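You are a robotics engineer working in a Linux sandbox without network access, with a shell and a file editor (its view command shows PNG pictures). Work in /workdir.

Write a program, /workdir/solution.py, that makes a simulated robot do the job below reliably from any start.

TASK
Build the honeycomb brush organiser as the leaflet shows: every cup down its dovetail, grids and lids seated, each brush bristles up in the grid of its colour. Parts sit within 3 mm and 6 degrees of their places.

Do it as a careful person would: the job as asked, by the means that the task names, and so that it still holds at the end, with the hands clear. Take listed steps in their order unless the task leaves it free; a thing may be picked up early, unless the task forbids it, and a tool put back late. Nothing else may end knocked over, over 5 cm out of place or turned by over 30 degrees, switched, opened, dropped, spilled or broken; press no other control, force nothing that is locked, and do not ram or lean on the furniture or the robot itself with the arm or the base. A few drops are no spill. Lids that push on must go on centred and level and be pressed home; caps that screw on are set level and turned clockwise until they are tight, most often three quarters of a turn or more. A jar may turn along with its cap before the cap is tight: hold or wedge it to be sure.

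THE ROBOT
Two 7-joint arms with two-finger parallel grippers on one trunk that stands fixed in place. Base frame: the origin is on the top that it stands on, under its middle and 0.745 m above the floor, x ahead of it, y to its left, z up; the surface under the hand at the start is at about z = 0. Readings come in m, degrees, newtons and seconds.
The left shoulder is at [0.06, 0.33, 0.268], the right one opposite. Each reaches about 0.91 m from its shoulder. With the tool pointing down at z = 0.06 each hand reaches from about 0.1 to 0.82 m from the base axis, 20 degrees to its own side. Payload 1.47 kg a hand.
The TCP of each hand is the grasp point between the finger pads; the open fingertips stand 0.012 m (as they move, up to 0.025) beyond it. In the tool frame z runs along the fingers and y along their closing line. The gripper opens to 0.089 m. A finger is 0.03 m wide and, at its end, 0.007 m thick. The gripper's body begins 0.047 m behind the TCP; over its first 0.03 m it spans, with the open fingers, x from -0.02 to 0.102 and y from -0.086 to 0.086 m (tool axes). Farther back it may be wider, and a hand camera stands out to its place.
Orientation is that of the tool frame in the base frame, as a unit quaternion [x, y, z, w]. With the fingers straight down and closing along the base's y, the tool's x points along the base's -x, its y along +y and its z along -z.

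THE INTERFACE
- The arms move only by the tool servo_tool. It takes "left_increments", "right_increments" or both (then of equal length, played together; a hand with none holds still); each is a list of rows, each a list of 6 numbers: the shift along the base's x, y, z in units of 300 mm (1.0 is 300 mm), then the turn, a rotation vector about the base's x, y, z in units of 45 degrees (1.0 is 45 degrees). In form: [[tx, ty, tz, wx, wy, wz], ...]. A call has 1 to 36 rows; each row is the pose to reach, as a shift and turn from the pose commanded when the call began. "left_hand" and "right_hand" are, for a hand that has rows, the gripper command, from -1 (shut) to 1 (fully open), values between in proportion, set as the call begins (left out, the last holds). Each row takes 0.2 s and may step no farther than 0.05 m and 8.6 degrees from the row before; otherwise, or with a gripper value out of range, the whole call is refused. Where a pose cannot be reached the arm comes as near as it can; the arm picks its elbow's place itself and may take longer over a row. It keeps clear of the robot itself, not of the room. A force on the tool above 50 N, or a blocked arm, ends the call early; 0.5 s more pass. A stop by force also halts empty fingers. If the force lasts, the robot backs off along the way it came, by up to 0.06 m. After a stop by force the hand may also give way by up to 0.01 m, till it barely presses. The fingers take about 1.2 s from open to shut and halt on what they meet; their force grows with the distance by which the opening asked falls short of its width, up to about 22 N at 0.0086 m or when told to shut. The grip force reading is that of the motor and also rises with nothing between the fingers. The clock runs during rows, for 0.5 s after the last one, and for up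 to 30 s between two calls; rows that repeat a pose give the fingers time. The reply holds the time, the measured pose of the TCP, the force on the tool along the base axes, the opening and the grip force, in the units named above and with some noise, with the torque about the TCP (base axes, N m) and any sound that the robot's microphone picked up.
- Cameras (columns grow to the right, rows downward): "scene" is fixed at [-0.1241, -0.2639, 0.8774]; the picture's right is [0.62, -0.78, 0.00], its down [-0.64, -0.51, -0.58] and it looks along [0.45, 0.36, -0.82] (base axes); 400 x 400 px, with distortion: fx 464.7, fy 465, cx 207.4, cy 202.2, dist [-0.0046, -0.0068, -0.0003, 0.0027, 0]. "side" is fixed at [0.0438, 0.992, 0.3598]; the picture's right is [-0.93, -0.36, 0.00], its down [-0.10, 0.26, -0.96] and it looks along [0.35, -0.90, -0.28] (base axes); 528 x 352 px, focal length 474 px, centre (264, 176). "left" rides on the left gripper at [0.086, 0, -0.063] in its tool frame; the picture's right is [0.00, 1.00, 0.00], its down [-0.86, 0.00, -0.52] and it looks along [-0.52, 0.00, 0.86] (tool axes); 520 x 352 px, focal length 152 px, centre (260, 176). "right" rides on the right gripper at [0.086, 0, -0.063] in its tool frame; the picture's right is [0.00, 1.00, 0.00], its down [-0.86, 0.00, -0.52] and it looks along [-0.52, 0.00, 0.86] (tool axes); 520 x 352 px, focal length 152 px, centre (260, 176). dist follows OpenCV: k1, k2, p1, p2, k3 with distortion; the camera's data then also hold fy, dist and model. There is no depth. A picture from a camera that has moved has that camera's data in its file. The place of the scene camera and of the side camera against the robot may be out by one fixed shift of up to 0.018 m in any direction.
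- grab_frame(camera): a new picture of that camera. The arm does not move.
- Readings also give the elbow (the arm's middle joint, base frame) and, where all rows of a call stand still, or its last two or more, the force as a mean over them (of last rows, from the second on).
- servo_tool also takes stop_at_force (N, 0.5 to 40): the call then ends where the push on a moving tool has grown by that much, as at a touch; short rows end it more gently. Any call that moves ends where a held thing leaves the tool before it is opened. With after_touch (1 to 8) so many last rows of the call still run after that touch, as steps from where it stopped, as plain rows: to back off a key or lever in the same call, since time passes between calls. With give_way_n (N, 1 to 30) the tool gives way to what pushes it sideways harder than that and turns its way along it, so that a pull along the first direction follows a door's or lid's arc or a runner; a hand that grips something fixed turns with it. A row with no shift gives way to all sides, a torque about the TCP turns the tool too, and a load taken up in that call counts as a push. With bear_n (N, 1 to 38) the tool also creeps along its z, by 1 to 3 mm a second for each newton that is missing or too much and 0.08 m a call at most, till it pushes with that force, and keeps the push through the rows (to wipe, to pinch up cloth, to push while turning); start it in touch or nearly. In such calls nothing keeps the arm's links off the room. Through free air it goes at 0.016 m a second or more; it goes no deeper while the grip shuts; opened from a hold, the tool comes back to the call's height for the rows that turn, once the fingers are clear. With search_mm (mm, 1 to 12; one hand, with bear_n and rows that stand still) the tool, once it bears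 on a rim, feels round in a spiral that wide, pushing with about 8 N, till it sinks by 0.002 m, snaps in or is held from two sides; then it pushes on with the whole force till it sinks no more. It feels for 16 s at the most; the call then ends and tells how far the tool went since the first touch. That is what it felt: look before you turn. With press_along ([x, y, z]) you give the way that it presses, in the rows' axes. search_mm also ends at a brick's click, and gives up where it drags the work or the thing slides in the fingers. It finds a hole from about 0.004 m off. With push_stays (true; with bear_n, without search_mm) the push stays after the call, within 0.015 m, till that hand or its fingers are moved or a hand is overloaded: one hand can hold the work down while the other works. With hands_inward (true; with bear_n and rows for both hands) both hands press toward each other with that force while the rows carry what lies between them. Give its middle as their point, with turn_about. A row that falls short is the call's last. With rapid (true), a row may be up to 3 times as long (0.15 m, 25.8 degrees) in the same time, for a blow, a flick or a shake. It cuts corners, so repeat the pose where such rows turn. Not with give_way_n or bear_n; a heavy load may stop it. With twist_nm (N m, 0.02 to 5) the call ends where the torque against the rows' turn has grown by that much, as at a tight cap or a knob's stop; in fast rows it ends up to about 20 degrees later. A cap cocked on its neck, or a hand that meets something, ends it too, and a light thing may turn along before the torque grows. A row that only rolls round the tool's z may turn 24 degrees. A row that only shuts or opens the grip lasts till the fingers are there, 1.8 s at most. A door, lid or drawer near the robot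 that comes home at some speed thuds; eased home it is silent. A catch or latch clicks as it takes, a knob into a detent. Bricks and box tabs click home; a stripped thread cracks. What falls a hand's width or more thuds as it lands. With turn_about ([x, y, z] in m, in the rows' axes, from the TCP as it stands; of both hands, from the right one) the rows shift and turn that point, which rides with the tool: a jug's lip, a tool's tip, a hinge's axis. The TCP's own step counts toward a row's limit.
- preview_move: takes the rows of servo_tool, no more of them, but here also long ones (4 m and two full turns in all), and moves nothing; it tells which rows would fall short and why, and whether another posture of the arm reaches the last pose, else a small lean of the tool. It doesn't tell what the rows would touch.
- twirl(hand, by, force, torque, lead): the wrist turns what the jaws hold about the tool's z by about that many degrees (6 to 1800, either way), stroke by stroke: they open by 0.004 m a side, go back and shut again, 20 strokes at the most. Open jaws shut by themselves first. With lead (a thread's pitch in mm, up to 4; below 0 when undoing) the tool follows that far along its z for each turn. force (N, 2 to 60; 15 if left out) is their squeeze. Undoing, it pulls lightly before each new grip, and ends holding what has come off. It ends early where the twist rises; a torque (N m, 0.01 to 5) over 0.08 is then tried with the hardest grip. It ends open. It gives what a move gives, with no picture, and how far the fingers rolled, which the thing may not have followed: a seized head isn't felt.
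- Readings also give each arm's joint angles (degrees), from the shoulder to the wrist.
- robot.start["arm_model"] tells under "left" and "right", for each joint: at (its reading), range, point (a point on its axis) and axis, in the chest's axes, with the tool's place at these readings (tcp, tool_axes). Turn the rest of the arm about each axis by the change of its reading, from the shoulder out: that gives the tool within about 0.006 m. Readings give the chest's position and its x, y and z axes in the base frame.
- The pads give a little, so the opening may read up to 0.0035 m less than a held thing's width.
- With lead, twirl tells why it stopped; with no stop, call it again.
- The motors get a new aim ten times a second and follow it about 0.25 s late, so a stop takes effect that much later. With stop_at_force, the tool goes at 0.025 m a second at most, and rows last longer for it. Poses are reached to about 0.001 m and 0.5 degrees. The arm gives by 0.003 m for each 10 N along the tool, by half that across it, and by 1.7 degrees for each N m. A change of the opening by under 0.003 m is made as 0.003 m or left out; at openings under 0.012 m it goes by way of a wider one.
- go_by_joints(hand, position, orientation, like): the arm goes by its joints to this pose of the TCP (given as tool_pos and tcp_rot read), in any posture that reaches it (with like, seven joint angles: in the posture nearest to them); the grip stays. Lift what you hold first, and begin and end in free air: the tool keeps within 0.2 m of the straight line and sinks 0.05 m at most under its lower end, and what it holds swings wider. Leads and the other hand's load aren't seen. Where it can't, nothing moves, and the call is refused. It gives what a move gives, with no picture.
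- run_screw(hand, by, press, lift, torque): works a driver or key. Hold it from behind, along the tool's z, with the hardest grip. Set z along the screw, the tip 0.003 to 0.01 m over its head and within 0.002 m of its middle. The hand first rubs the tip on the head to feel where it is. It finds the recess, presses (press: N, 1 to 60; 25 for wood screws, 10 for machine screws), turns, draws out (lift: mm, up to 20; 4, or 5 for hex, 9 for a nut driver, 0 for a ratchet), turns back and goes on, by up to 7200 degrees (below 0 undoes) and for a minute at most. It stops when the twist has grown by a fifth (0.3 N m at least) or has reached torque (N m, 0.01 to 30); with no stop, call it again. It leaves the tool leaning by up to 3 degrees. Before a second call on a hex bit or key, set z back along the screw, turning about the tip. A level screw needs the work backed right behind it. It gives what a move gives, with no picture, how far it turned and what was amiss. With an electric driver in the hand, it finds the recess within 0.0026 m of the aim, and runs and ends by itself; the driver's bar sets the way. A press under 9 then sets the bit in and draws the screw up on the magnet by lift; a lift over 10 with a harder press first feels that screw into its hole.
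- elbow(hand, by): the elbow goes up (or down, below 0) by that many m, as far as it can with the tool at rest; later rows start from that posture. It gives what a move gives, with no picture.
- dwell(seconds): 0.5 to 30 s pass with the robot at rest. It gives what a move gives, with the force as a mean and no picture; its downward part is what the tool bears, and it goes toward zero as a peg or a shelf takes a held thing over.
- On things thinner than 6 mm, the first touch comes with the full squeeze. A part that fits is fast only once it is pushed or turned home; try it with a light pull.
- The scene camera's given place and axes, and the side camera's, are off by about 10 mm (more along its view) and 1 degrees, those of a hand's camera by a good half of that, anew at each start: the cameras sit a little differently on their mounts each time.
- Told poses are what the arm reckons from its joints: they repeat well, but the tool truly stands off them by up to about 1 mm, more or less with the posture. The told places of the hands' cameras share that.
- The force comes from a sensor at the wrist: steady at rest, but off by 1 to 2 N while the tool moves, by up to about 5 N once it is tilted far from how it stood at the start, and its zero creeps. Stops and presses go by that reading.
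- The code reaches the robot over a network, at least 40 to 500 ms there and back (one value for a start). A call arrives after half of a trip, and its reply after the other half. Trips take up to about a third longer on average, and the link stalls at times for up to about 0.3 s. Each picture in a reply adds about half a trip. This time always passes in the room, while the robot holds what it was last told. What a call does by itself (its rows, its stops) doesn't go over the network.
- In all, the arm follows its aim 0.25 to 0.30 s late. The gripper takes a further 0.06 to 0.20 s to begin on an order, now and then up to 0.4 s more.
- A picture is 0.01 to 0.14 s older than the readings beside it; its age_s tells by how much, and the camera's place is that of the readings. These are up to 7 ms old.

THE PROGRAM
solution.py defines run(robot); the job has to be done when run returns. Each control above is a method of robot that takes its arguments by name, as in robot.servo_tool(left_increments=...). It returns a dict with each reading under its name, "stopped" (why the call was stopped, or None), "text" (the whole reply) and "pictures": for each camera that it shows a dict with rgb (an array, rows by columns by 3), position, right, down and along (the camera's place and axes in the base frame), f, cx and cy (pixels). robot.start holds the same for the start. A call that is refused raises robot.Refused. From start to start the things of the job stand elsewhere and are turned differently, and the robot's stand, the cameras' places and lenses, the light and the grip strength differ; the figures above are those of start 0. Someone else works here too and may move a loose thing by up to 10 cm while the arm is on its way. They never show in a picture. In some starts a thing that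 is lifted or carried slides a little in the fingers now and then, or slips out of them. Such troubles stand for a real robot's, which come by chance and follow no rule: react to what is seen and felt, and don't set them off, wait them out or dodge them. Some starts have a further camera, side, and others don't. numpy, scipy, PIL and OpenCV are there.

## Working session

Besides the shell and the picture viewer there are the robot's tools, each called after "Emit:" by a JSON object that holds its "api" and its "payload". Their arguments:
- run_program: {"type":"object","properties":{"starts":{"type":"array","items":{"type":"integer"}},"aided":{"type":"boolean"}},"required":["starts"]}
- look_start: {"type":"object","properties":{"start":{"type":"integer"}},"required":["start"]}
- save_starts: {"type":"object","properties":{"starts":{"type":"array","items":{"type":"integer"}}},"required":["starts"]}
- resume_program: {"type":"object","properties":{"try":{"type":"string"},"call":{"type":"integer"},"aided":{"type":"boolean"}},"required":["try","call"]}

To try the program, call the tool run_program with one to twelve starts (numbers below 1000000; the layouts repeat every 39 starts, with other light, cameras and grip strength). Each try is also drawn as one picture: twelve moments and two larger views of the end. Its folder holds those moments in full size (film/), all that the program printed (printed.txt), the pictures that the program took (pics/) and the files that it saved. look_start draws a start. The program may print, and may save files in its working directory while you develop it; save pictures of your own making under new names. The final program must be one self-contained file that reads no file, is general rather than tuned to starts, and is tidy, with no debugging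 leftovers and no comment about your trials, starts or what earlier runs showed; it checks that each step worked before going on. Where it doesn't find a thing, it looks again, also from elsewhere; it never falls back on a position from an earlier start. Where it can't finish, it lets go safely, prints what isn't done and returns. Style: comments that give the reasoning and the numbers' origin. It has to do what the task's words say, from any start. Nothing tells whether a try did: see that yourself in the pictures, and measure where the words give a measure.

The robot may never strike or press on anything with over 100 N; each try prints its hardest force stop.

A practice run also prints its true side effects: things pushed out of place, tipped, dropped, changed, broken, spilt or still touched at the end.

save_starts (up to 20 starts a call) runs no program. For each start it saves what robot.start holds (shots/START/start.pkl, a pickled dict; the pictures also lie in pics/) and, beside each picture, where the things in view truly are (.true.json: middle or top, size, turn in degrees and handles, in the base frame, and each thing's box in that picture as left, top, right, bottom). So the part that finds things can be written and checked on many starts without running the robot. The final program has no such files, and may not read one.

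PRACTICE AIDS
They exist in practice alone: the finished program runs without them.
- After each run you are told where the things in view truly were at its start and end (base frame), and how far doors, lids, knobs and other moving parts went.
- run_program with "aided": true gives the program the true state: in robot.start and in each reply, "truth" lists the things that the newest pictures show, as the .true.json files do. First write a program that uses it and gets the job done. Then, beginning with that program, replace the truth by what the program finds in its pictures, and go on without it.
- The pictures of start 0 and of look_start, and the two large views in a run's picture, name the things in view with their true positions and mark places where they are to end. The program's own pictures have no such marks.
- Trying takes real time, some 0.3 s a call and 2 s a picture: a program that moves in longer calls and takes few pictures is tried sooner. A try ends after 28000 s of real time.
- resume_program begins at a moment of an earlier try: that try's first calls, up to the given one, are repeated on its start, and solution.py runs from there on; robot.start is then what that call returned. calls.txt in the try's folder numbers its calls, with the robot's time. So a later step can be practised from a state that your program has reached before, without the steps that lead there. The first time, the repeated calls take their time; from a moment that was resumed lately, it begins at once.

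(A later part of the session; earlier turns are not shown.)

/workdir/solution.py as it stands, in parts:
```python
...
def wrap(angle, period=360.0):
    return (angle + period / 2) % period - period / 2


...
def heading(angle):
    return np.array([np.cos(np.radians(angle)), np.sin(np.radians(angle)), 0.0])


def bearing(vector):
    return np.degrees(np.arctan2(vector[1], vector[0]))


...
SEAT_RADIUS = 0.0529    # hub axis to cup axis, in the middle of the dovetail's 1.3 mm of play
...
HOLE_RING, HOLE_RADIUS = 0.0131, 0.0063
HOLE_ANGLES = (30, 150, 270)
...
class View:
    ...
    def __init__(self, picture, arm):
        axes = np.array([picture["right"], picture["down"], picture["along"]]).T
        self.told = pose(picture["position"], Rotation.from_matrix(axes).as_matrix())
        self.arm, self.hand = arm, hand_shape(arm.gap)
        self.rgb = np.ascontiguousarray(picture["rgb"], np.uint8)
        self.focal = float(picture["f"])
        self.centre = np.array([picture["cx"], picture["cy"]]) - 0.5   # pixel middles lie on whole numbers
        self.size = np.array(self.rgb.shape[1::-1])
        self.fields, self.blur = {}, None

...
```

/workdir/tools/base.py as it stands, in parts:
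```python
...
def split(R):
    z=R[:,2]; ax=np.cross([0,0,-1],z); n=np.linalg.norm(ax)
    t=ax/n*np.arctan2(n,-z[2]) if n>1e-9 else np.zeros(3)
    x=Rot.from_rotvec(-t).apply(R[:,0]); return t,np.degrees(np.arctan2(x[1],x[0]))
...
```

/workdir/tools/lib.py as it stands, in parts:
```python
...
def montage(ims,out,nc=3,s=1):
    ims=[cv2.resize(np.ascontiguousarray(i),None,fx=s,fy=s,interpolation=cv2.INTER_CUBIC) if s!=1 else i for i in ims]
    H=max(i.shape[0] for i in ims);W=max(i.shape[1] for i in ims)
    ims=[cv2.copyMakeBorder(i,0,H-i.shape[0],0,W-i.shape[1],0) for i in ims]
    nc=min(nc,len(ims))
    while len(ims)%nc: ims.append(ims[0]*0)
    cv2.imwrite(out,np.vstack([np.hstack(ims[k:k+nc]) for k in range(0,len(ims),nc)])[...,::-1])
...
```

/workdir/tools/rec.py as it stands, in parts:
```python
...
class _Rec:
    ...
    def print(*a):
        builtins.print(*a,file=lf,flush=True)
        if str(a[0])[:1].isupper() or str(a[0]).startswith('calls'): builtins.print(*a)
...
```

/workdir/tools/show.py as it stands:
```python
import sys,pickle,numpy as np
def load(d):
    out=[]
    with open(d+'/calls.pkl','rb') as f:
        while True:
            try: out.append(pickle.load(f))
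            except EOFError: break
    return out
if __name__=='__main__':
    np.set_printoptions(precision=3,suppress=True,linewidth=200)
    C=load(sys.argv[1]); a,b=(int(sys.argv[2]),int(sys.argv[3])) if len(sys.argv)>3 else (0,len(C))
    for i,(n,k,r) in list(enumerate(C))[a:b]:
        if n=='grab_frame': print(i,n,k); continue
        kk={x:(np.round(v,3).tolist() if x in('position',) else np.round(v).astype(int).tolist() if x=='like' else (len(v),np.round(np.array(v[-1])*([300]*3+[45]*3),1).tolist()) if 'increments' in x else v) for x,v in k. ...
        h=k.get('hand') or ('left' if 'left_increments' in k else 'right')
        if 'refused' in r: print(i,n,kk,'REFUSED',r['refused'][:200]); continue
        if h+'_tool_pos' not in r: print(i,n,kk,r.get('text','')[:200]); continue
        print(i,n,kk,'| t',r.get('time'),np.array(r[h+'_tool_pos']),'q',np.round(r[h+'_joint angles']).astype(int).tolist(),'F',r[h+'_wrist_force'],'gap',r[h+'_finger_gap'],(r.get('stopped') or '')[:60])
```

Emit:
{"api": "run_program", "payload": {"starts": [671553,386404,511714,129936,380333,300735,203187,82630,638118,780662]}}

```text
start 671553: the program ran to its end; ended at 984 s after 542 calls; force stops 0; side effects: none; picture: runs/039_start671553/film.png
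truly, at the start (base frame, m): honeycomb stand middle [0.3, 0.3, 0.036], turned -90.0 degrees; tall hexagon cup middle [0.223, 0.469, 0.054], turned -159.0 degrees; black brush grid middle [0.401, 0.084, 0.022], turned -157.0 degrees; black eye brush middle [0.361, 0.025, 0.088], turned -91.0 degrees; black eye brush middle [0.403, -0.021, 0.088], turned -91.0 degrees; black eye brush middle [0.359, -0.065, 0.088], turned -91.0 degrees; tall hexagon cup middle [0.42, 0.492, 0.054], turned 75.0 degrees; purple brush grid middle [0.32, 0.163, 0.014], turned 1.0 degrees; purple cheek brush middle [0.404, 0.025, 0.088], turned -91.0 degrees; purple cheek brush middle [0.36, -0.02, 0.088], turned -91.0 degrees; purple cheek brush middle [0.402, -0.065, 0.088], turned -91.0 degrees; medium hexagon cup middle [0.234, 0.549, 0.043], turned -89.0 degrees; hexagon lid middle [0.247, 0.098, 0.022], turned -91.0 degrees; medium hexagon cup middle [0.45, 0.62, 0.04], turned -80.0 degrees; hexagon lid middle [0.246, 0.018, 0.022], turned -91.0 degrees; low hexagon cup middle [0.312, 0.44, 0.029], turned 75.0 degrees
truly, at the end (base frame, m): honeycomb stand middle [0.3, 0.3, 0.036], turned -90.0 degrees; tall hexagon cup middle [0.343, 0.324, 0.058], turned 30.0 degrees; black brush grid middle [0.345, 0.325, 0.109], turned -90.0 degrees; black eye brush middle [0.332, 0.326, 0.096], turned -79.0 degrees; black eye brush middle [0.352, 0.336, 0.096], turned 54.0 degrees; black eye brush middle [0.351, 0.313, 0.096], turned -42.0 degrees; tall hexagon cup middle [0.343, 0.275, 0.058], turned -29.0 degrees; purple brush grid middle [0.346, 0.274, 0.109], turned 31.0 degrees; purple cheek brush middle [0.353, 0.263, 0.096], turned 24.0 degrees; purple cheek brush middle [0.333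, 0.273, 0.096], turned -58.0 degrees; purple cheek brush middle [0.353, 0.285, 0.096], turned 12.0 degrees; medium hexagon cup middle [0.3, 0.35, 0.047], turned 90.0 degrees; hexagon lid middle [0.301, 0.354, 0.087], turned -30.0 degrees; medium hexagon cup middle [0.299, 0.251, 0.047], turned -91.0 degrees; hexagon lid middle [0.255, 0.275, 0.065], turned -30.0 degrees; low hexagon cup middle [0.257, 0.276, 0.036], turned -151.0 degrees
Done: all 18 parts are in their places.

start 386404: the program ran to its end; ended at 1129 s after 608 calls; force stops 0; side effects: none; picture: runs/039_start386404/film.png
truly, at the start (base frame, m): honeycomb stand middle [0.333, 0.164, 0.036], turned -167.0 degrees; tall hexagon cup middle [0.269, 0.347, 0.054], turned -3.0 degrees; black brush grid middle [0.346, 0.006, 0.019], turned 1.0 degrees; black eye brush middle [0.365, -0.116, 0.088], turned -90.0 degrees; black eye brush middle [0.408, -0.161, 0.088], turned -90.0 degrees; black eye brush middle [0.365, -0.206, 0.088], turned -90.0 degrees; tall hexagon cup middle [0.38, 0.328, 0.054], turned 149.0 degrees; purple brush grid middle [0.317, -0.075, 0.022], turned -90.0 degrees; purple cheek brush middle [0.408, -0.116, 0.088], turned -90.0 degrees; purple cheek brush middle [0.365, -0.161, 0.088], turned -90.0 degrees; purple cheek brush middle [0.408, -0.206, 0.088], turned -90.0 degrees; medium hexagon cup middle [0.272, 0.425, 0.043], turned -3.0 degrees; hexagon lid middle [0.25, -0.045, 0.022], turned -90.0 degrees; medium hexagon cup middle [0.378, 0.42, 0.043], turned 177.0 degrees; hexagon lid middle [0.25, -0.125, 0.022], turned -90.0 degrees; low hexagon cup middle [0.258, 0.557, 0.029], turned -74.0 degrees
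truly, at the end (base frame, m): honeycomb stand middle [0.333, 0.164, 0.036], turned -167.0 degrees; tall hexagon cup middle [0.382, 0.176, 0.058], turned 13.0 degrees; black brush grid middle [0.384, 0.176, 0.109], turned 12.0 degrees; black eye brush middle [0.387, 0.164, 0.096], turned -68.0 degrees; black eye brush middle [0.372, 0.181, 0.096], turned -65.0 degrees; black eye brush middle [0.395, 0.184, 0.096], turned -109.0 degrees; tall hexagon cup middle [0.367, 0.129, 0.058], turned -47.0 degrees; purple brush grid middle [0.369, 0.127, 0.109], turned -107.0 degrees; purple cheek brush middle [0.378, 0.136, 0.096], turned -59.0 degrees; purple cheek brush middle [0.357, 0.131, 0.096], turned -72.0 degrees; purple cheek brush middle [0.371, 0.115, 0.096], turned 105.0 degrees; medium hexagon cup middle [0.318, 0.117, 0.047], turned -108.0 degrees; hexagon lid middle [0.282, 0.152, 0.065], turned -48.0 degrees; medium hexagon cup middle [0.348, 0.211, 0.047], turned 72.0 degrees; hexagon lid middle [0.298, 0.202, 0.065], turned -47.0 degrees; low hexagon cup middle [0.3, 0.2, 0.036], turned 133.0 degrees
Setback: the tall is turned otherwise than it seemed.
Done: all 18 parts are in their places.

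start 511714: the program ran to its end; ended at 817 s after 580 calls; force stops 0; side effects: none; picture: runs/039_start511714/film.png
truly, at the start (base frame, m): honeycomb stand middle [0.338, 0.147, 0.036], turned -156.0 degrees; tall hexagon cup middle [0.265, 0.327, 0.054], turned -54.0 degrees; black brush grid middle [0.393, -0.029, 0.022], turned 10.0 degrees; black eye brush middle [0.365, -0.116, 0.088], turned -90.0 degrees; black eye brush middle [0.408, -0.161, 0.088], turned -90.0 degrees; black eye brush middle [0.365, -0.206, 0.088], turned -90.0 degrees; tall hexagon cup middle [0.434, 0.323, 0.052], turned 16.0 degrees; purple brush grid middle [0.317, -0.075, 0.022], turned -90.0 degrees; purple cheek brush middle [0.408, -0.116, 0.088], turned -90.0 degrees; purple cheek brush middle [0.365, -0.161, 0.088], turned -90.0 degrees; purple cheek brush middle [0.408, -0.206, 0.088], turned -90.0 degrees; medium hexagon cup middle [0.244, 0.431, 0.043], turned 124.0 degrees; hexagon lid middle [0.237, -0.023, 0.022], turned 84.0 degrees; medium hexagon cup middle [0.374, 0.426, 0.043], turned 177.0 degrees; hexagon lid middle [0.25, -0.125, 0.022], turned -90.0 degrees; low hexagon cup middle [0.223, 0.538, 0.032], turned -9.0 degrees
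truly, at the end (base frame, m): honeycomb stand middle [0.338, 0.147, 0.036], turned -156.0 degrees; tall hexagon cup middle [0.383, 0.168, 0.058], turned 24.0 degrees; black brush grid middle [0.385, 0.169, 0.109], turned 25.0 degrees; black eye brush middle [0.391, 0.157, 0.096], turned -61.0 degrees; black eye brush middle [0.372, 0.171, 0.096], turned 8.0 degrees; black eye brush middle [0.393, 0.18, 0.096], turned -112.0 degrees; tall hexagon cup middle [0.379, 0.118, 0.058], turned -35.0 degrees; purple brush grid middle [0.381, 0.117, 0.109], turned -97.0 degrees; purple cheek brush middle [0.39, 0.127, 0.096], turned -60.0 degrees; purple cheek brush middle [0.368, 0.119, 0.096], turned -61.0 degrees; purple cheek brush middle [0.386, 0.106, 0.096], turned -79.0 degrees; medium hexagon cup middle [0.344, 0.197, 0.047], turned 83.0 degrees; hexagon lid middle [0.288, 0.127, 0.065], turned 142.0 degrees; medium hexagon cup middle [0.333, 0.098, 0.047], turned -96.0 degrees; hexagon lid middle [0.295, 0.179, 0.065], turned -36.0 degrees; low hexagon cup middle [0.292, 0.128, 0.036], turned -158.0 degrees
Done: all 18 parts are in their places.

start 129936: the program ran to its end; ended at 755 s after 550 calls; force stops 0; side effects: none; picture: runs/039_start129936/film.png
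truly, at the start (base frame, m): honeycomb stand middle [0.3, 0.2, 0.036], turned -90.0 degrees; tall hexagon cup middle [0.278, 0.391, 0.054], turned -151.0 degrees; black brush grid middle [0.408, 0.039, 0.022], turned -97.0 degrees; black eye brush middle [0.365, -0.066, 0.088], turned -90.0 degrees; black eye brush middle [0.408, -0.111, 0.088], turned -90.0 degrees; black eye brush middle [0.365, -0.156, 0.088], turned -90.0 degrees; tall hexagon cup middle [0.396, 0.358, 0.052], turned -47.0 degrees; purple brush grid middle [0.317, -0.025, 0.022], turned -90.0 degrees; purple cheek brush middle [0.408, -0.066, 0.088], turned -90.0 degrees; purple cheek brush middle [0.365, -0.111, 0.088], turned -90.0 degrees; purple cheek brush middle [0.408, -0.156, 0.088], turned -90.0 degrees; medium hexagon cup middle [0.272, 0.478, 0.043], turned 7.0 degrees; hexagon lid middle [0.25, 0.005, 0.022], turned -90.0 degrees; medium hexagon cup middle [0.415, 0.495, 0.043], turned 178.0 degrees; hexagon lid middle [0.25, -0.075, 0.022], turned -90.0 degrees; low hexagon cup middle [0.235, 0.608, 0.029], turned -115.0 degrees
truly, at the end (base frame, m): honeycomb stand middle [0.3, 0.2, 0.036], turned -90.0 degrees; tall hexagon cup middle [0.343, 0.225, 0.058], turned 30.0 degrees; black brush grid middle [0.345, 0.227, 0.109], turned -90.0 degrees; black eye brush middle [0.331, 0.227, 0.096], turned -40.0 degrees; black eye brush middle [0.352, 0.215, 0.096], turned -157.0 degrees; black eye brush middle [0.351, 0.239, 0.096], turned -97.0 degrees; tall hexagon cup middle [0.343, 0.175, 0.058], turned -30.0 degrees; purple brush grid middle [0.347, 0.172, 0.109], turned -90.0 degrees; purple cheek brush middle [0.353, 0.184, 0.096], turned -148.0 degrees; purple cheek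 brush middle [0.333, 0.173, 0.096], turned -68.0 degrees; purple cheek brush middle [0.353, 0.161, 0.096], turned 129.0 degrees; medium hexagon cup middle [0.3, 0.15, 0.047], turned -90.0 degrees; hexagon lid middle [0.253, 0.173, 0.065], turned -91.0 degrees; medium hexagon cup middle [0.3, 0.249, 0.047], turned 91.0 degrees; hexagon lid middle [0.253, 0.226, 0.065], turned -29.0 degrees; low hexagon cup middle [0.256, 0.175, 0.036], turned -150.0 degrees
Done: all 18 parts are in their places.

start 380333: the program ran to its end; ended at 992 s after 556 calls; force stops 0; side effects: none; picture: runs/039_start380333/film.png
truly, at the start (base frame, m): honeycomb stand middle [0.346, 0.193, 0.036], turned 57.0 degrees; tall hexagon cup middle [0.345, 0.377, 0.054], turned 114.0 degrees; black brush grid middle [0.385, 0.0, 0.022], turned -90.0 degrees; black eye brush middle [0.365, -0.066, 0.088], turned -90.0 degrees; black eye brush middle [0.408, -0.111, 0.088], turned -90.0 degrees; black eye brush middle [0.365, -0.156, 0.088], turned -90.0 degrees; tall hexagon cup middle [0.455, 0.39, 0.05], turned 121.0 degrees; purple brush grid middle [0.317, -0.025, 0.022], turned -90.0 degrees; purple cheek brush middle [0.408, -0.066, 0.088], turned -90.0 degrees; purple cheek brush middle [0.365, -0.111, 0.088], turned -90.0 degrees; purple cheek brush middle [0.408, -0.156, 0.088], turned -90.0 degrees; medium hexagon cup middle [0.236, 0.476, 0.043], turned -90.0 degrees; hexagon lid middle [0.235, 0.014, 0.022], turned 101.0 degrees; medium hexagon cup middle [0.449, 0.504, 0.039], turned 116.0 degrees; hexagon lid middle [0.25, -0.075, 0.022], turned -90.0 degrees; low hexagon cup middle [0.211, 0.59, 0.03], turned -104.0 degrees
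truly, at the end (base frame, m): honeycomb stand middle [0.346, 0.193, 0.036], turned 57.0 degrees; tall hexagon cup middle [0.396, 0.191, 0.058], turned -2.0 degrees; black brush grid middle [0.375, 0.236, 0.109], turned -62.0 degrees; black eye brush middle [0.386, 0.229, 0.096], turned 65.0 degrees; black eye brush middle [0.376, 0.249, 0.096], turned -78.0 degrees; black eye brush middle [0.364, 0.23, 0.096], turned -53.0 degrees; tall hexagon cup middle [0.373, 0.234, 0.058], turned 57.0 degrees; purple brush grid middle [0.398, 0.19, 0.109], turned -64.0 degrees; purple cheek brush middle [0.4, 0.204, 0.096], turned -149.0 degrees; purple cheek brush middle [0.41, 0.183, 0.096], turned -41.0 degrees; purple cheek brush middle [0.386, 0.184, 0.096], turned -59.0 degrees; medium hexagon cup middle [0.369, 0.148, 0.047], turned -63.0 degrees; hexagon lid middle [0.293, 0.195, 0.065], turned 117.0 degrees; medium hexagon cup middle [0.324, 0.237, 0.047], turned 117.0 degrees; hexagon lid middle [0.322, 0.239, 0.087], turned -63.0 degrees; low hexagon cup middle [0.32, 0.151, 0.036], turned -123.0 degrees
Setback: the tall is not where it was.
Setback: the part or its place has shifted.
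Done: all 18 parts are in their places.

start 300735: the program ran to its end; ended at 867 s after 563 calls; force stops 0; side effects: none; picture: runs/039_start300735/film.png
truly, at the start (base frame, m): honeycomb stand middle [0.343, 0.207, 0.036], turned -26.0 degrees; tall hexagon cup middle [0.201, 0.379, 0.051], turned 94.0 degrees; black brush grid middle [0.385, 0.0, 0.022], turned -90.0 degrees; black eye brush middle [0.365, -0.066, 0.088], turned -90.0 degrees; black eye brush middle [0.408, -0.111, 0.088], turned -90.0 degrees; black eye brush middle [0.365, -0.156, 0.088], turned -90.0 degrees; tall hexagon cup middle [0.312, 0.554, 0.054], turned 123.0 degrees; purple brush grid middle [0.317, -0.025, 0.022], turned -90.0 degrees; purple cheek brush middle [0.408, -0.066, 0.088], turned -90.0 degrees; purple cheek brush middle [0.365, -0.111, 0.088], turned -90.0 degrees; purple cheek brush middle [0.408, -0.156, 0.088], turned -90.0 degrees; medium hexagon cup middle [0.267, 0.47, 0.043], turned 2.0 degrees; hexagon lid middle [0.212, 0.029, 0.02], turned -11.0 degrees; medium hexagon cup middle [0.374, 0.474, 0.043], turned -178.0 degrees; hexagon lid middle [0.25, -0.075, 0.022], turned -90.0 degrees; low hexagon cup middle [0.203, 0.553, 0.031], turned -142.0 degrees
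truly, at the end (base frame, m): honeycomb stand middle [0.343, 0.207, 0.036], turned -26.0 degrees; tall hexagon cup middle [0.388, 0.185, 0.058], turned -26.0 degrees; black brush grid middle [0.387, 0.236, 0.109], turned -87.0 degrees; black eye brush middle [0.394, 0.225, 0.096], turned -8.0 degrees; black eye brush middle [0.373, 0.235, 0.096], turned -72.0 degrees; black eye brush middle [0.393, 0.248, 0.096], turned -92.0 degrees; tall hexagon cup middle [0.384, 0.235, 0.058], turned 33.0 degrees; purple brush grid middle [0.39, 0.183, 0.109], turned -86.0 degrees; purple cheek brush middle [0.396, 0.195, 0.096], turned -175.0 degrees; purple cheek brush middle [0.397, 0.172, 0.096], turned -8.0 degrees; purple cheek brush middle [0.376, 0.182, 0.096], turned 20.0 degrees; medium hexagon cup middle [0.34, 0.257, 0.047], turned 93.0 degrees; hexagon lid middle [0.299, 0.177, 0.065], turned -27.0 degrees; medium hexagon cup middle [0.346, 0.157, 0.047], turned -86.0 degrees; hexagon lid middle [0.295, 0.229, 0.065], turned -26.0 degrees; low hexagon cup middle [0.301, 0.179, 0.036], turned -145.0 degrees
Done: all 18 parts are in their places.

start 203187: the program ran to its end; ended at 835 s after 597 calls; force stops 0; side effects: none; picture: runs/039_start203187/film.png
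truly, at the start (base frame, m): honeycomb stand middle [0.264, 0.269, 0.036], turned 90.0 degrees; tall hexagon cup middle [0.24, 0.485, 0.054], turned 4.0 degrees; black brush grid middle [0.405, 0.149, 0.02], turned -162.0 degrees; black eye brush middle [0.365, 0.034, 0.088], turned -90.0 degrees; black eye brush middle [0.408, -0.011, 0.088], turned -90.0 degrees; black eye brush middle [0.365, -0.056, 0.088], turned -90.0 degrees; tall hexagon cup middle [0.404, 0.472, 0.054], turned 152.0 degrees; purple brush grid middle [0.317, 0.075, 0.022], turned -90.0 degrees; purple cheek brush middle [0.408, 0.034, 0.088], turned -90.0 degrees; purple cheek brush middle [0.365, -0.011, 0.088], turned -90.0 degrees; purple cheek brush middle [0.408, -0.056, 0.088], turned -90.0 degrees; medium hexagon cup middle [0.286, 0.585, 0.043], turned -2.0 degrees; hexagon lid middle [0.25, 0.105, 0.022], turned -90.0 degrees; medium hexagon cup middle [0.405, 0.597, 0.043], turned 69.0 degrees; hexagon lid middle [0.232, 0.011, 0.022], turned -47.0 degrees; low hexagon cup middle [0.257, 0.667, 0.032], turned 82.0 degrees
truly, at the end (base frame, m): honeycomb stand middle [0.264, 0.269, 0.036], turned 90.0 degrees; tall hexagon cup middle [0.307, 0.244, 0.058], turned -30.0 degrees; black brush grid middle [0.309, 0.295, 0.109], turned -90.0 degrees; black eye brush middle [0.315, 0.307, 0.096], turned -88.0 degrees; black eye brush middle [0.315, 0.284, 0.096], turned -1.0 degrees; black eye brush middle [0.295, 0.295, 0.096], turned -55.0 degrees; tall hexagon cup middle [0.307, 0.294, 0.058], turned 30.0 degrees; purple brush grid middle [0.309, 0.242, 0.109], turned -90.0 degrees; purple cheek brush middle [0.315, 0.231, 0.096], turned -58.0 degrees; purple cheek brush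 middle [0.296, 0.242, 0.096], turned -67.0 degrees; purple cheek brush middle [0.316, 0.252, 0.096], turned 46.0 degrees; medium hexagon cup middle [0.264, 0.218, 0.047], turned -91.0 degrees; hexagon lid middle [0.219, 0.242, 0.065], turned -30.0 degrees; medium hexagon cup middle [0.264, 0.319, 0.047], turned 90.0 degrees; hexagon lid middle [0.219, 0.294, 0.065], turned -30.0 degrees; low hexagon cup middle [0.221, 0.293, 0.036], turned 150.0 degrees
Setback: the lid is not where it was.
Setback: the purple brush does not find its way in.
Done: all 18 parts are in their places.

start 82630: the program ran to its end; ended at 875 s after 563 calls; force stops 0; side effects: none; picture: runs/039_start82630/film.png
truly, at the start (base frame, m): honeycomb stand middle [0.273, 0.198, 0.036], turned 148.0 degrees; tall hexagon cup middle [0.269, 0.401, 0.054], turned 84.0 degrees; black brush grid middle [0.385, 0.0, 0.022], turned -90.0 degrees; black eye brush middle [0.365, -0.066, 0.088], turned -90.0 degrees; black eye brush middle [0.408, -0.111, 0.088], turned -90.0 degrees; black eye brush middle [0.365, -0.156, 0.088], turned -90.0 degrees; tall hexagon cup middle [0.4, 0.377, 0.054], turned -175.0 degrees; purple brush grid middle [0.317, -0.025, 0.022], turned -90.0 degrees; purple cheek brush middle [0.408, -0.066, 0.088], turned -90.0 degrees; purple cheek brush middle [0.365, -0.111, 0.088], turned -90.0 degrees; purple cheek brush middle [0.408, -0.156, 0.088], turned -90.0 degrees; medium hexagon cup middle [0.266, 0.499, 0.043], turned -12.0 degrees; hexagon lid middle [0.22, 0.021, 0.022], turned 113.0 degrees; medium hexagon cup middle [0.37, 0.477, 0.043], turned 168.0 degrees; hexagon lid middle [0.25, -0.075, 0.022], turned -90.0 degrees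; low hexagon cup middle [0.282, 0.575, 0.032], turned -12.0 degrees
truly, at the end (base frame, m): honeycomb stand middle [0.273, 0.198, 0.036], turned 148.0 degrees; tall hexagon cup middle [0.317, 0.221, 0.058], turned 28.0 degrees; black brush grid middle [0.319, 0.222, 0.109], turned -92.0 degrees; black eye brush middle [0.306, 0.223, 0.096], turned -42.0 degrees; black eye brush middle [0.326, 0.21, 0.096], turned -157.0 degrees; black eye brush middle [0.326, 0.234, 0.096], turned -103.0 degrees; tall hexagon cup middle [0.315, 0.172, 0.058], turned -33.0 degrees; purple brush grid middle [0.317, 0.171, 0.109], turned -93.0 degrees; purple cheek brush middle [0.323, 0.182, 0.096], turned -146.0 degrees; purple cheek brush middle [0.304, 0.171, 0.096], turned -69.0 degrees; purple cheek brush middle [0.323, 0.16, 0.096], turned 119.0 degrees; medium hexagon cup middle [0.271, 0.148, 0.047], turned -92.0 degrees; hexagon lid middle [0.229, 0.226, 0.065], turned 147.0 degrees; medium hexagon cup middle [0.276, 0.248, 0.047], turned 87.0 degrees; hexagon lid middle [0.227, 0.173, 0.065], turned -32.0 degrees; low hexagon cup middle [0.229, 0.175, 0.036], turned -153.0 degrees
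Done: all 18 parts are in their places.

start 638118: the program ran to its end; ended at 949 s after 577 calls; force stops 0; side effects: none; picture: runs/039_start638118/film.png
truly, at the start (base frame, m): honeycomb stand middle [0.273, 0.141, 0.036], turned -90.0 degrees; tall hexagon cup middle [0.22, 0.326, 0.051], turned -122.0 degrees; black brush grid middle [0.395, -0.012, 0.022], turned -156.0 degrees; black eye brush middle [0.365, -0.116, 0.088], turned -90.0 degrees; black eye brush middle [0.408, -0.161, 0.088], turned -90.0 degrees; black eye brush middle [0.365, -0.206, 0.088], turned -90.0 degrees; tall hexagon cup middle [0.359, 0.294, 0.05], turned -36.0 degrees; purple brush grid middle [0.317, -0.075, 0.022], turned -90.0 degrees; purple cheek brush middle [0.408, -0.116, 0.088], turned -90.0 degrees; purple cheek brush middle [0.365, -0.161, 0.088], turned -90.0 degrees; purple cheek brush middle [0.408, -0.206, 0.088], turned -90.0 degrees; medium hexagon cup middle [0.282, 0.434, 0.043], turned 4.0 degrees; hexagon lid middle [0.213, -0.001, 0.02], turned 67.0 degrees; medium hexagon cup middle [0.362, 0.446, 0.043], turned -88.0 degrees; hexagon lid middle [0.226, -0.13, 0.022], turned 59.0 degrees; low hexagon cup middle [0.239, 0.515, 0.032], turned 121.0 degrees
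truly, at the end (base frame, m): honeycomb stand middle [0.273, 0.141, 0.036], turned -90.0 degrees; tall hexagon cup middle [0.316, 0.116, 0.058], turned -30.0 degrees; black brush grid middle [0.318, 0.166, 0.109], turned -91.0 degrees; black eye brush middle [0.304, 0.166, 0.096], turned -59.0 degrees; black eye brush middle [0.324, 0.154, 0.096], turned -154.0 degrees; black eye brush middle [0.325, 0.177, 0.096], turned -97.0 degrees; tall hexagon cup middle [0.316, 0.165, 0.058], turned 29.0 degrees; purple brush grid middle [0.318, 0.114, 0.109], turned -90.0 degrees; purple cheek brush middle [0.324, 0.126, 0.096], turned -63.0 degrees; purple cheek brush middle [0.304, 0.114, 0.096], turned -67.0 degrees; purple cheek brush middle [0.324, 0.103, 0.096], turned 121.0 degrees; medium hexagon cup middle [0.272, 0.092, 0.047], turned -91.0 degrees; hexagon lid middle [0.273, 0.193, 0.087], turned 90.0 degrees; medium hexagon cup middle [0.273, 0.19, 0.047], turned 90.0 degrees; hexagon lid middle [0.228, 0.167, 0.065], turned 90.0 degrees; low hexagon cup middle [0.229, 0.116, 0.036], turned -150.0 degrees
Done: all 18 parts are in their places.

start 780662: the program ran to its end; ended at 837 s after 572 calls; force stops 0; side effects: none; picture: runs/039_start780662/film.png
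truly, at the start (base frame, m): honeycomb stand middle [0.312, 0.143, 0.036], turned 77.0 degrees; tall hexagon cup middle [0.25, 0.327, 0.054], turned 128.0 degrees; black brush grid middle [0.376, -0.049, 0.022], turned -88.0 degrees; black eye brush middle [0.358, -0.115, 0.088], turned -88.0 degrees; black eye brush middle [0.403, -0.159, 0.088], turned -88.0 degrees; black eye brush middle [0.362, -0.205, 0.088], turned -88.0 degrees; tall hexagon cup middle [0.401, 0.315, 0.054], turned -142.0 degrees; purple brush grid middle [0.309, -0.076, 0.022], turned -88.0 degrees; purple cheek brush middle [0.401, -0.114, 0.088], turned -88.0 degrees; purple cheek brush middle [0.36, -0.16, 0.088], turned -88.0 degrees; purple cheek brush middle [0.405, -0.204, 0.088], turned -88.0 degrees; medium hexagon cup middle [0.226, 0.43, 0.04], turned 81.0 degrees; hexagon lid middle [0.241, -0.048, 0.022], turned -88.0 degrees; medium hexagon cup middle [0.4, 0.426, 0.043], turned -178.0 degrees; hexagon lid middle [0.244, -0.128, 0.022], turned -88.0 degrees; low hexagon cup middle [0.223, 0.52, 0.029], turned -12.0 degrees
truly, at the end (base frame, m): honeycomb stand middle [0.312, 0.143, 0.036], turned 77.0 degrees; tall hexagon cup middle [0.359, 0.157, 0.058], turned 17.0 degrees; black brush grid middle [0.362, 0.159, 0.109], turned -103.0 degrees; black eye brush middle [0.366, 0.146, 0.096], turned -118.0 degrees; black eye brush middle [0.349, 0.163, 0.096], turned -59.0 degrees; black eye brush middle [0.371, 0.169, 0.096], turned -111.0 degrees; tall hexagon cup middle [0.348, 0.109, 0.058], turned -43.0 degrees; purple brush grid middle [0.35, 0.108, 0.109], turned -103.0 degrees; purple cheek brush middle [0.359, 0.118, 0.096], turned -57.0 degrees; purple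 cheek brush middle [0.337, 0.111, 0.096], turned -57.0 degrees; purple cheek brush middle [0.354, 0.096, 0.096], turned 118.0 degrees; medium hexagon cup middle [0.324, 0.191, 0.047], turned 76.0 degrees; hexagon lid middle [0.273, 0.178, 0.065], turned -43.0 degrees; medium hexagon cup middle [0.301, 0.094, 0.047], turned -103.0 degrees; hexagon lid middle [0.26, 0.127, 0.065], turned -44.0 degrees; low hexagon cup middle [0.264, 0.128, 0.036], turned -164.0 degrees
Setback: the left hand was stopped on its way.
The part has slipped out of the fingers.
Done: all 18 parts are in their places.
```

```bash
cd /workdir && cmp solution.py tools/final_039.py && cmp solution.py runs/039_start780662/solution.py && echo "solution.py is the file that ran"; cat > /tmp/v39.py <<'EOF'
from lib import *
# true end places from the run's reply, in mm: stand, 5 cups, black grid + 3 brushes, purple grid + 3 brushes, 2 lids
D={
671553:((300,300,-90),[(343,324,30),(343,275,-29),(300,350,90),(299,251,-91),(257,276,-151)],(345,325,-90),[(332,326),(352,336),(351,313)],(346,274,31),[(353,263),(333,273),(353,285)],[(301,354,-30),(255,275,-30)]),
386404:((333,164,-167),[(382,176,13),(367,129,-47),(318,117,-108),(348,211,72),(300,200,133)],(384,176,12),[(387,164),(372,181),(395,184)],(369,127,-107),[(378,136),(357,131),(371,115)],[(282,152,-48),(298,202,-47)]),
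511714:((338,147,-156),[(383,168,24),(379,118,-35),(344,197,83),(333,98,-96),(292,128,-158)],(385,169,25),[(391,157),(372,171),(393,180)],(381,117,-97),[(390,127),(368,119),(386,106)],[(288,127,142),(295,179,-36)]),
129936:((300,200,-90),[(343,225,30),(343,175,-30),(300,150,-90),(300,249,91),(256,175,-150)],(345,227,-90),[(331,227),(352,215),(351,239)],(347,172,-90),[(353,184),(333,173),(353,161)],[(253,173,-91),(253,226,-29)]),
380333:((346,193,57),[(396,191,-2),(373,234,57),(369,148,-63),(324,237,117),(320,151,-123)],(375,236,-62),[(386,229),(376,249),(364,230)],(398,190,-64),[(400,204),(410,183),(386,184)],[(293,195,117),(322,239,-63)]),
300735:((343,207,-26),[(388,185,-26),(384,235,33),(340,257,93),(346,157,-86),(301,179,-145)],(387,236,-87),[(394,225),(373,235),(393,248)],(390,183,-86),[(396,195),(397,172),(376,182)],[(299,177,-27),(295,229,-26)]),
203187:((264,269,90),[(307,244,-30),(307,294,30),(264,218,-91),(264,319,90),(221,293,150)],(309,295,-90),[(315,307),(315,284),(295,295)],(309,242,-90),[(315,231),(296,242),(316,252)],[(219,242,-30),(219,294,-30)]),
82630:((273,198,148),[(317,221,28),(315,172,-33),(271,148,-92),(276,248,87),(229,175,-153)],(319,222,-92),[(306,223),(326,210),(326,234)],(317,171,-93),[(323,182),(304,171),(323,160)],[(229,226,147),(227,173,-32)]),
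638118:((273,141,-90),[(316,116,-30),(316,165,29),(272,92,-91),(273,190,90),(229,116,-150)],(318,166,-91),[(304,166),(324,154),(325,177)],(318,114,-90),[(324,126),(304,114),(324,103)],[(273,193,90),(228,167,90)]),
780662:((312,143,77),[(359,157,17),(348,109,-43),(324,191,76),(301,94,-103),(264,128,-164)],(362,159,-103),[(366,146),(349,163),(371,169)],(350,108,-103),[(359,118),(337,111),(354,96)],[(273,178,-43),(260,127,-44)])}
R=SEAT_RADIUS*1000
for s,(st,cups,bg,bb,pg,pb,lids) in D.items():
    o=np.array(st[:2],float)
    def seat(p,r): a=bearing(np.subtract(p[:2],o)); a-=wrap(a-st[2],60); return o+heading(a)[:2]*r,a
    c=[(np.linalg.norm(seat(p,R-3.1)[0]-p[:2]),abs(wrap(p[2]-seat(p,R)[1]))) for p in cups]
    l=[(np.linalg.norm(seat(p,R)[0]-p[:2]),abs(wrap(p[2]-st[2],60))) for p in [bg,pg,*lids]]
    b=[min(np.linalg.norm(seat(g,R)[0]+heading(g[2]-wrap(g[2]-st[2],60)+h)[:2]*HOLE_RING*1000-p) for h in HOLE_ANGLES) for g,B in((bg,bb),(pg,pb)) for p in B]
    print(s,'cups %.1f mm %d deg'%tuple(np.max(c,0)),'| covers %.1f mm %d deg'%tuple(np.max(l,0)),'| brushes (own colour grid) %.1f mm'%max(b))
ims=[]
for s in D:
    fs=sorted(glob.glob('runs/039_start%d/pics/*left.png'%s),key=lambda f:int(os.path.basename(f).split('_')[0]))
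    for f in (fs[-4],fs[-1]):
        j=json.load(open(f[:-3]+'json')); im=cv2.imread(f)[...,::-1]; p=np.array([*np.array(D[s][0][:2])/1000,.085])-j['position']
        x,y=(int(j[c]+j['f']*(p@j[a])/(p@j['along'])) for c,a in(('cx','right'),('cy','down')))
        im=cv2.copyMakeBorder(np.ascontiguousarray(im),80,80,80,80,0)[y:y+160,x:x+160][::-1,::-1]; im=cv2.resize(im,None,fx=2.2,fy=2.2,interpolation=cv2.INTER_CUBIC)
        cv2.putText(im,str(s),(4,18),0,.6,(255,255,0),2); ims.append(im)
montage(ims,'/tmp/end39.png',4)
EOF
./py /tmp/v39.py; grep -n -i -E "left the tool|thud" runs/039_*/calls.txt | cut -c1-200 | head
```

```text
solution.py is the file that ran
671553 cups 1.3 mm 1 deg | covers 1.7 mm 1 deg | brushes (own colour grid) 2.5 mm
386404 cups 1.4 mm 1 deg | covers 1.7 mm 1 deg | brushes (own colour grid) 2.7 mm
511714 cups 1.4 mm 2 deg | covers 2.3 mm 2 deg | brushes (own colour grid) 2.1 mm
129936 cups 0.9 mm 1 deg | covers 2.0 mm 1 deg | brushes (own colour grid) 1.8 mm
380333 cups 1.1 mm 1 deg | covers 1.4 mm 1 deg | brushes (own colour grid) 1.7 mm
300735 cups 0.7 mm 1 deg | covers 1.3 mm 1 deg | brushes (own colour grid) 1.7 mm
203187 cups 1.2 mm 1 deg | covers 1.7 mm 0 deg | brushes (own colour grid) 1.9 mm
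82630 cups 1.3 mm 1 deg | covers 1.3 mm 1 deg | brushes (own colour grid) 2.0 mm
638118 cups 1.3 mm 1 deg | covers 1.7 mm 1 deg | brushes (own colour grid) 2.5 mm
780662 cups 1.0 mm 1 deg | covers 1.5 mm 1 deg | brushes (own colour grid) 1.8 mm
```

View /tmp/end39.png

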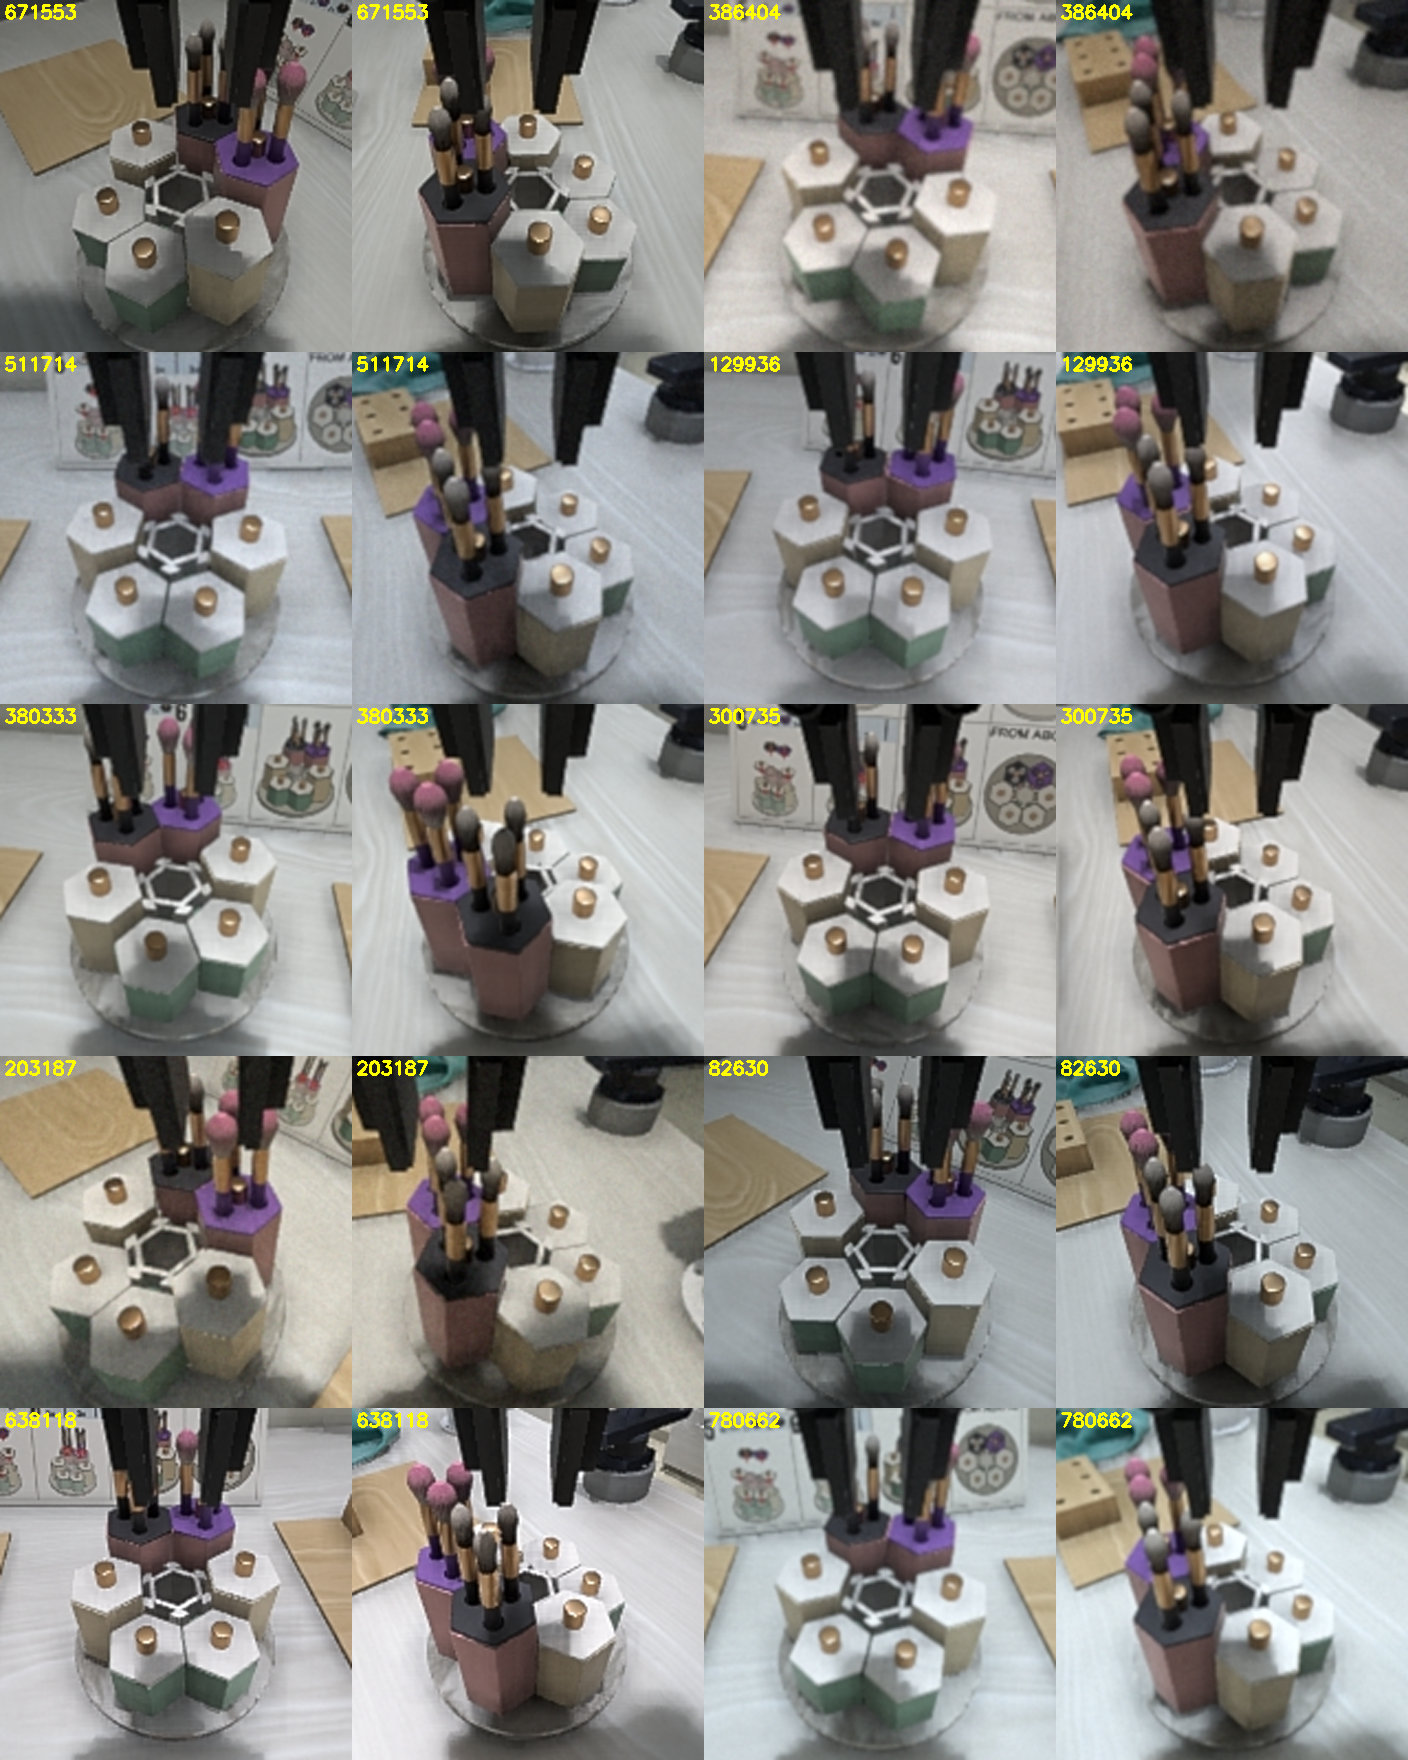

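View /workdir/runs/039_start780662/film.png

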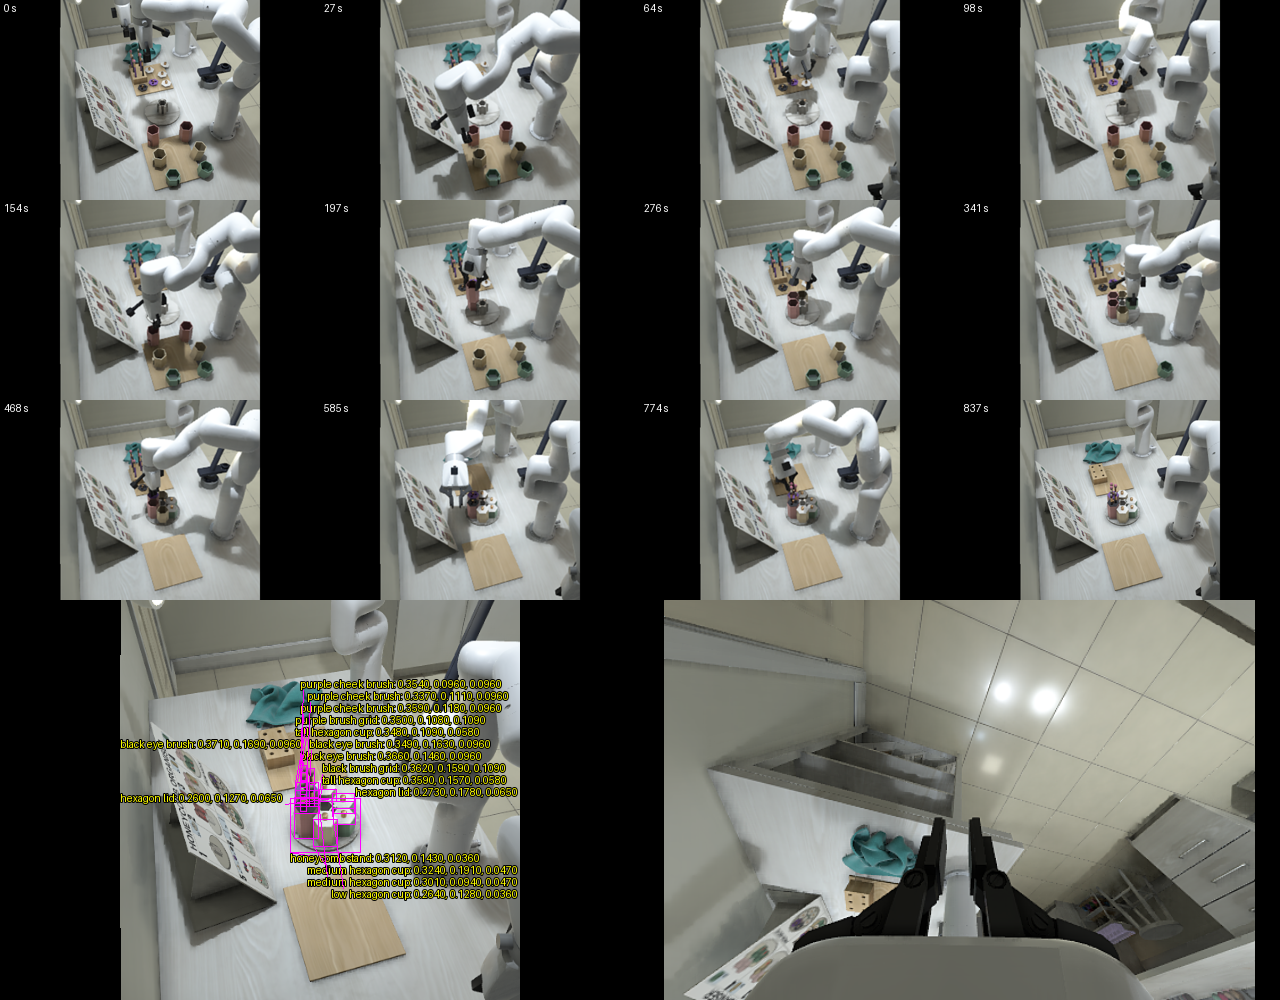

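```bash
cd /workdir && cmp solution.py tools/final_039.py && echo same && python3 -c "import ast;ast.parse(open('solution.py').read());print('parses')" && wc -l solution.py && grep -nE "open\(|pickle|truth|imwrite|np\.save|np\.load|DEV" solution.py | head; for d in runs/039_*; do echo "== $d"; tail -n 8 $d/printed.txt; done
```

```text
same
parses
2627 solution.py
== runs/039_start129936
Done: all 18 parts are in their places.
== runs/039_start203187
Setback: the lid is not where it was.
Setback: the purple brush does not find its way in.
Done: all 18 parts are in their places.
== runs/039_start300735
Done: all 18 parts are in their places.
== runs/039_start380333
Setback: the tall is not where it was.
Setback: the part or its place has shifted.
Done: all 18 parts are in their places.
== runs/039_start386404
Setback: the tall is turned otherwise than it seemed.
Done: all 18 parts are in their places.
== runs/039_start511714
Done: all 18 parts are in their places.
== runs/039_start638118
Done: all 18 parts are in their places.
== runs/039_start671553
Done: all 18 parts are in their places.
== runs/039_start780662
Setback: the left hand was stopped on its way.
The part has slipped out of the fingers.
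Done: all 18 parts are in their places.
== runs/039_start82630
Done: all 18 parts are in their places.
```

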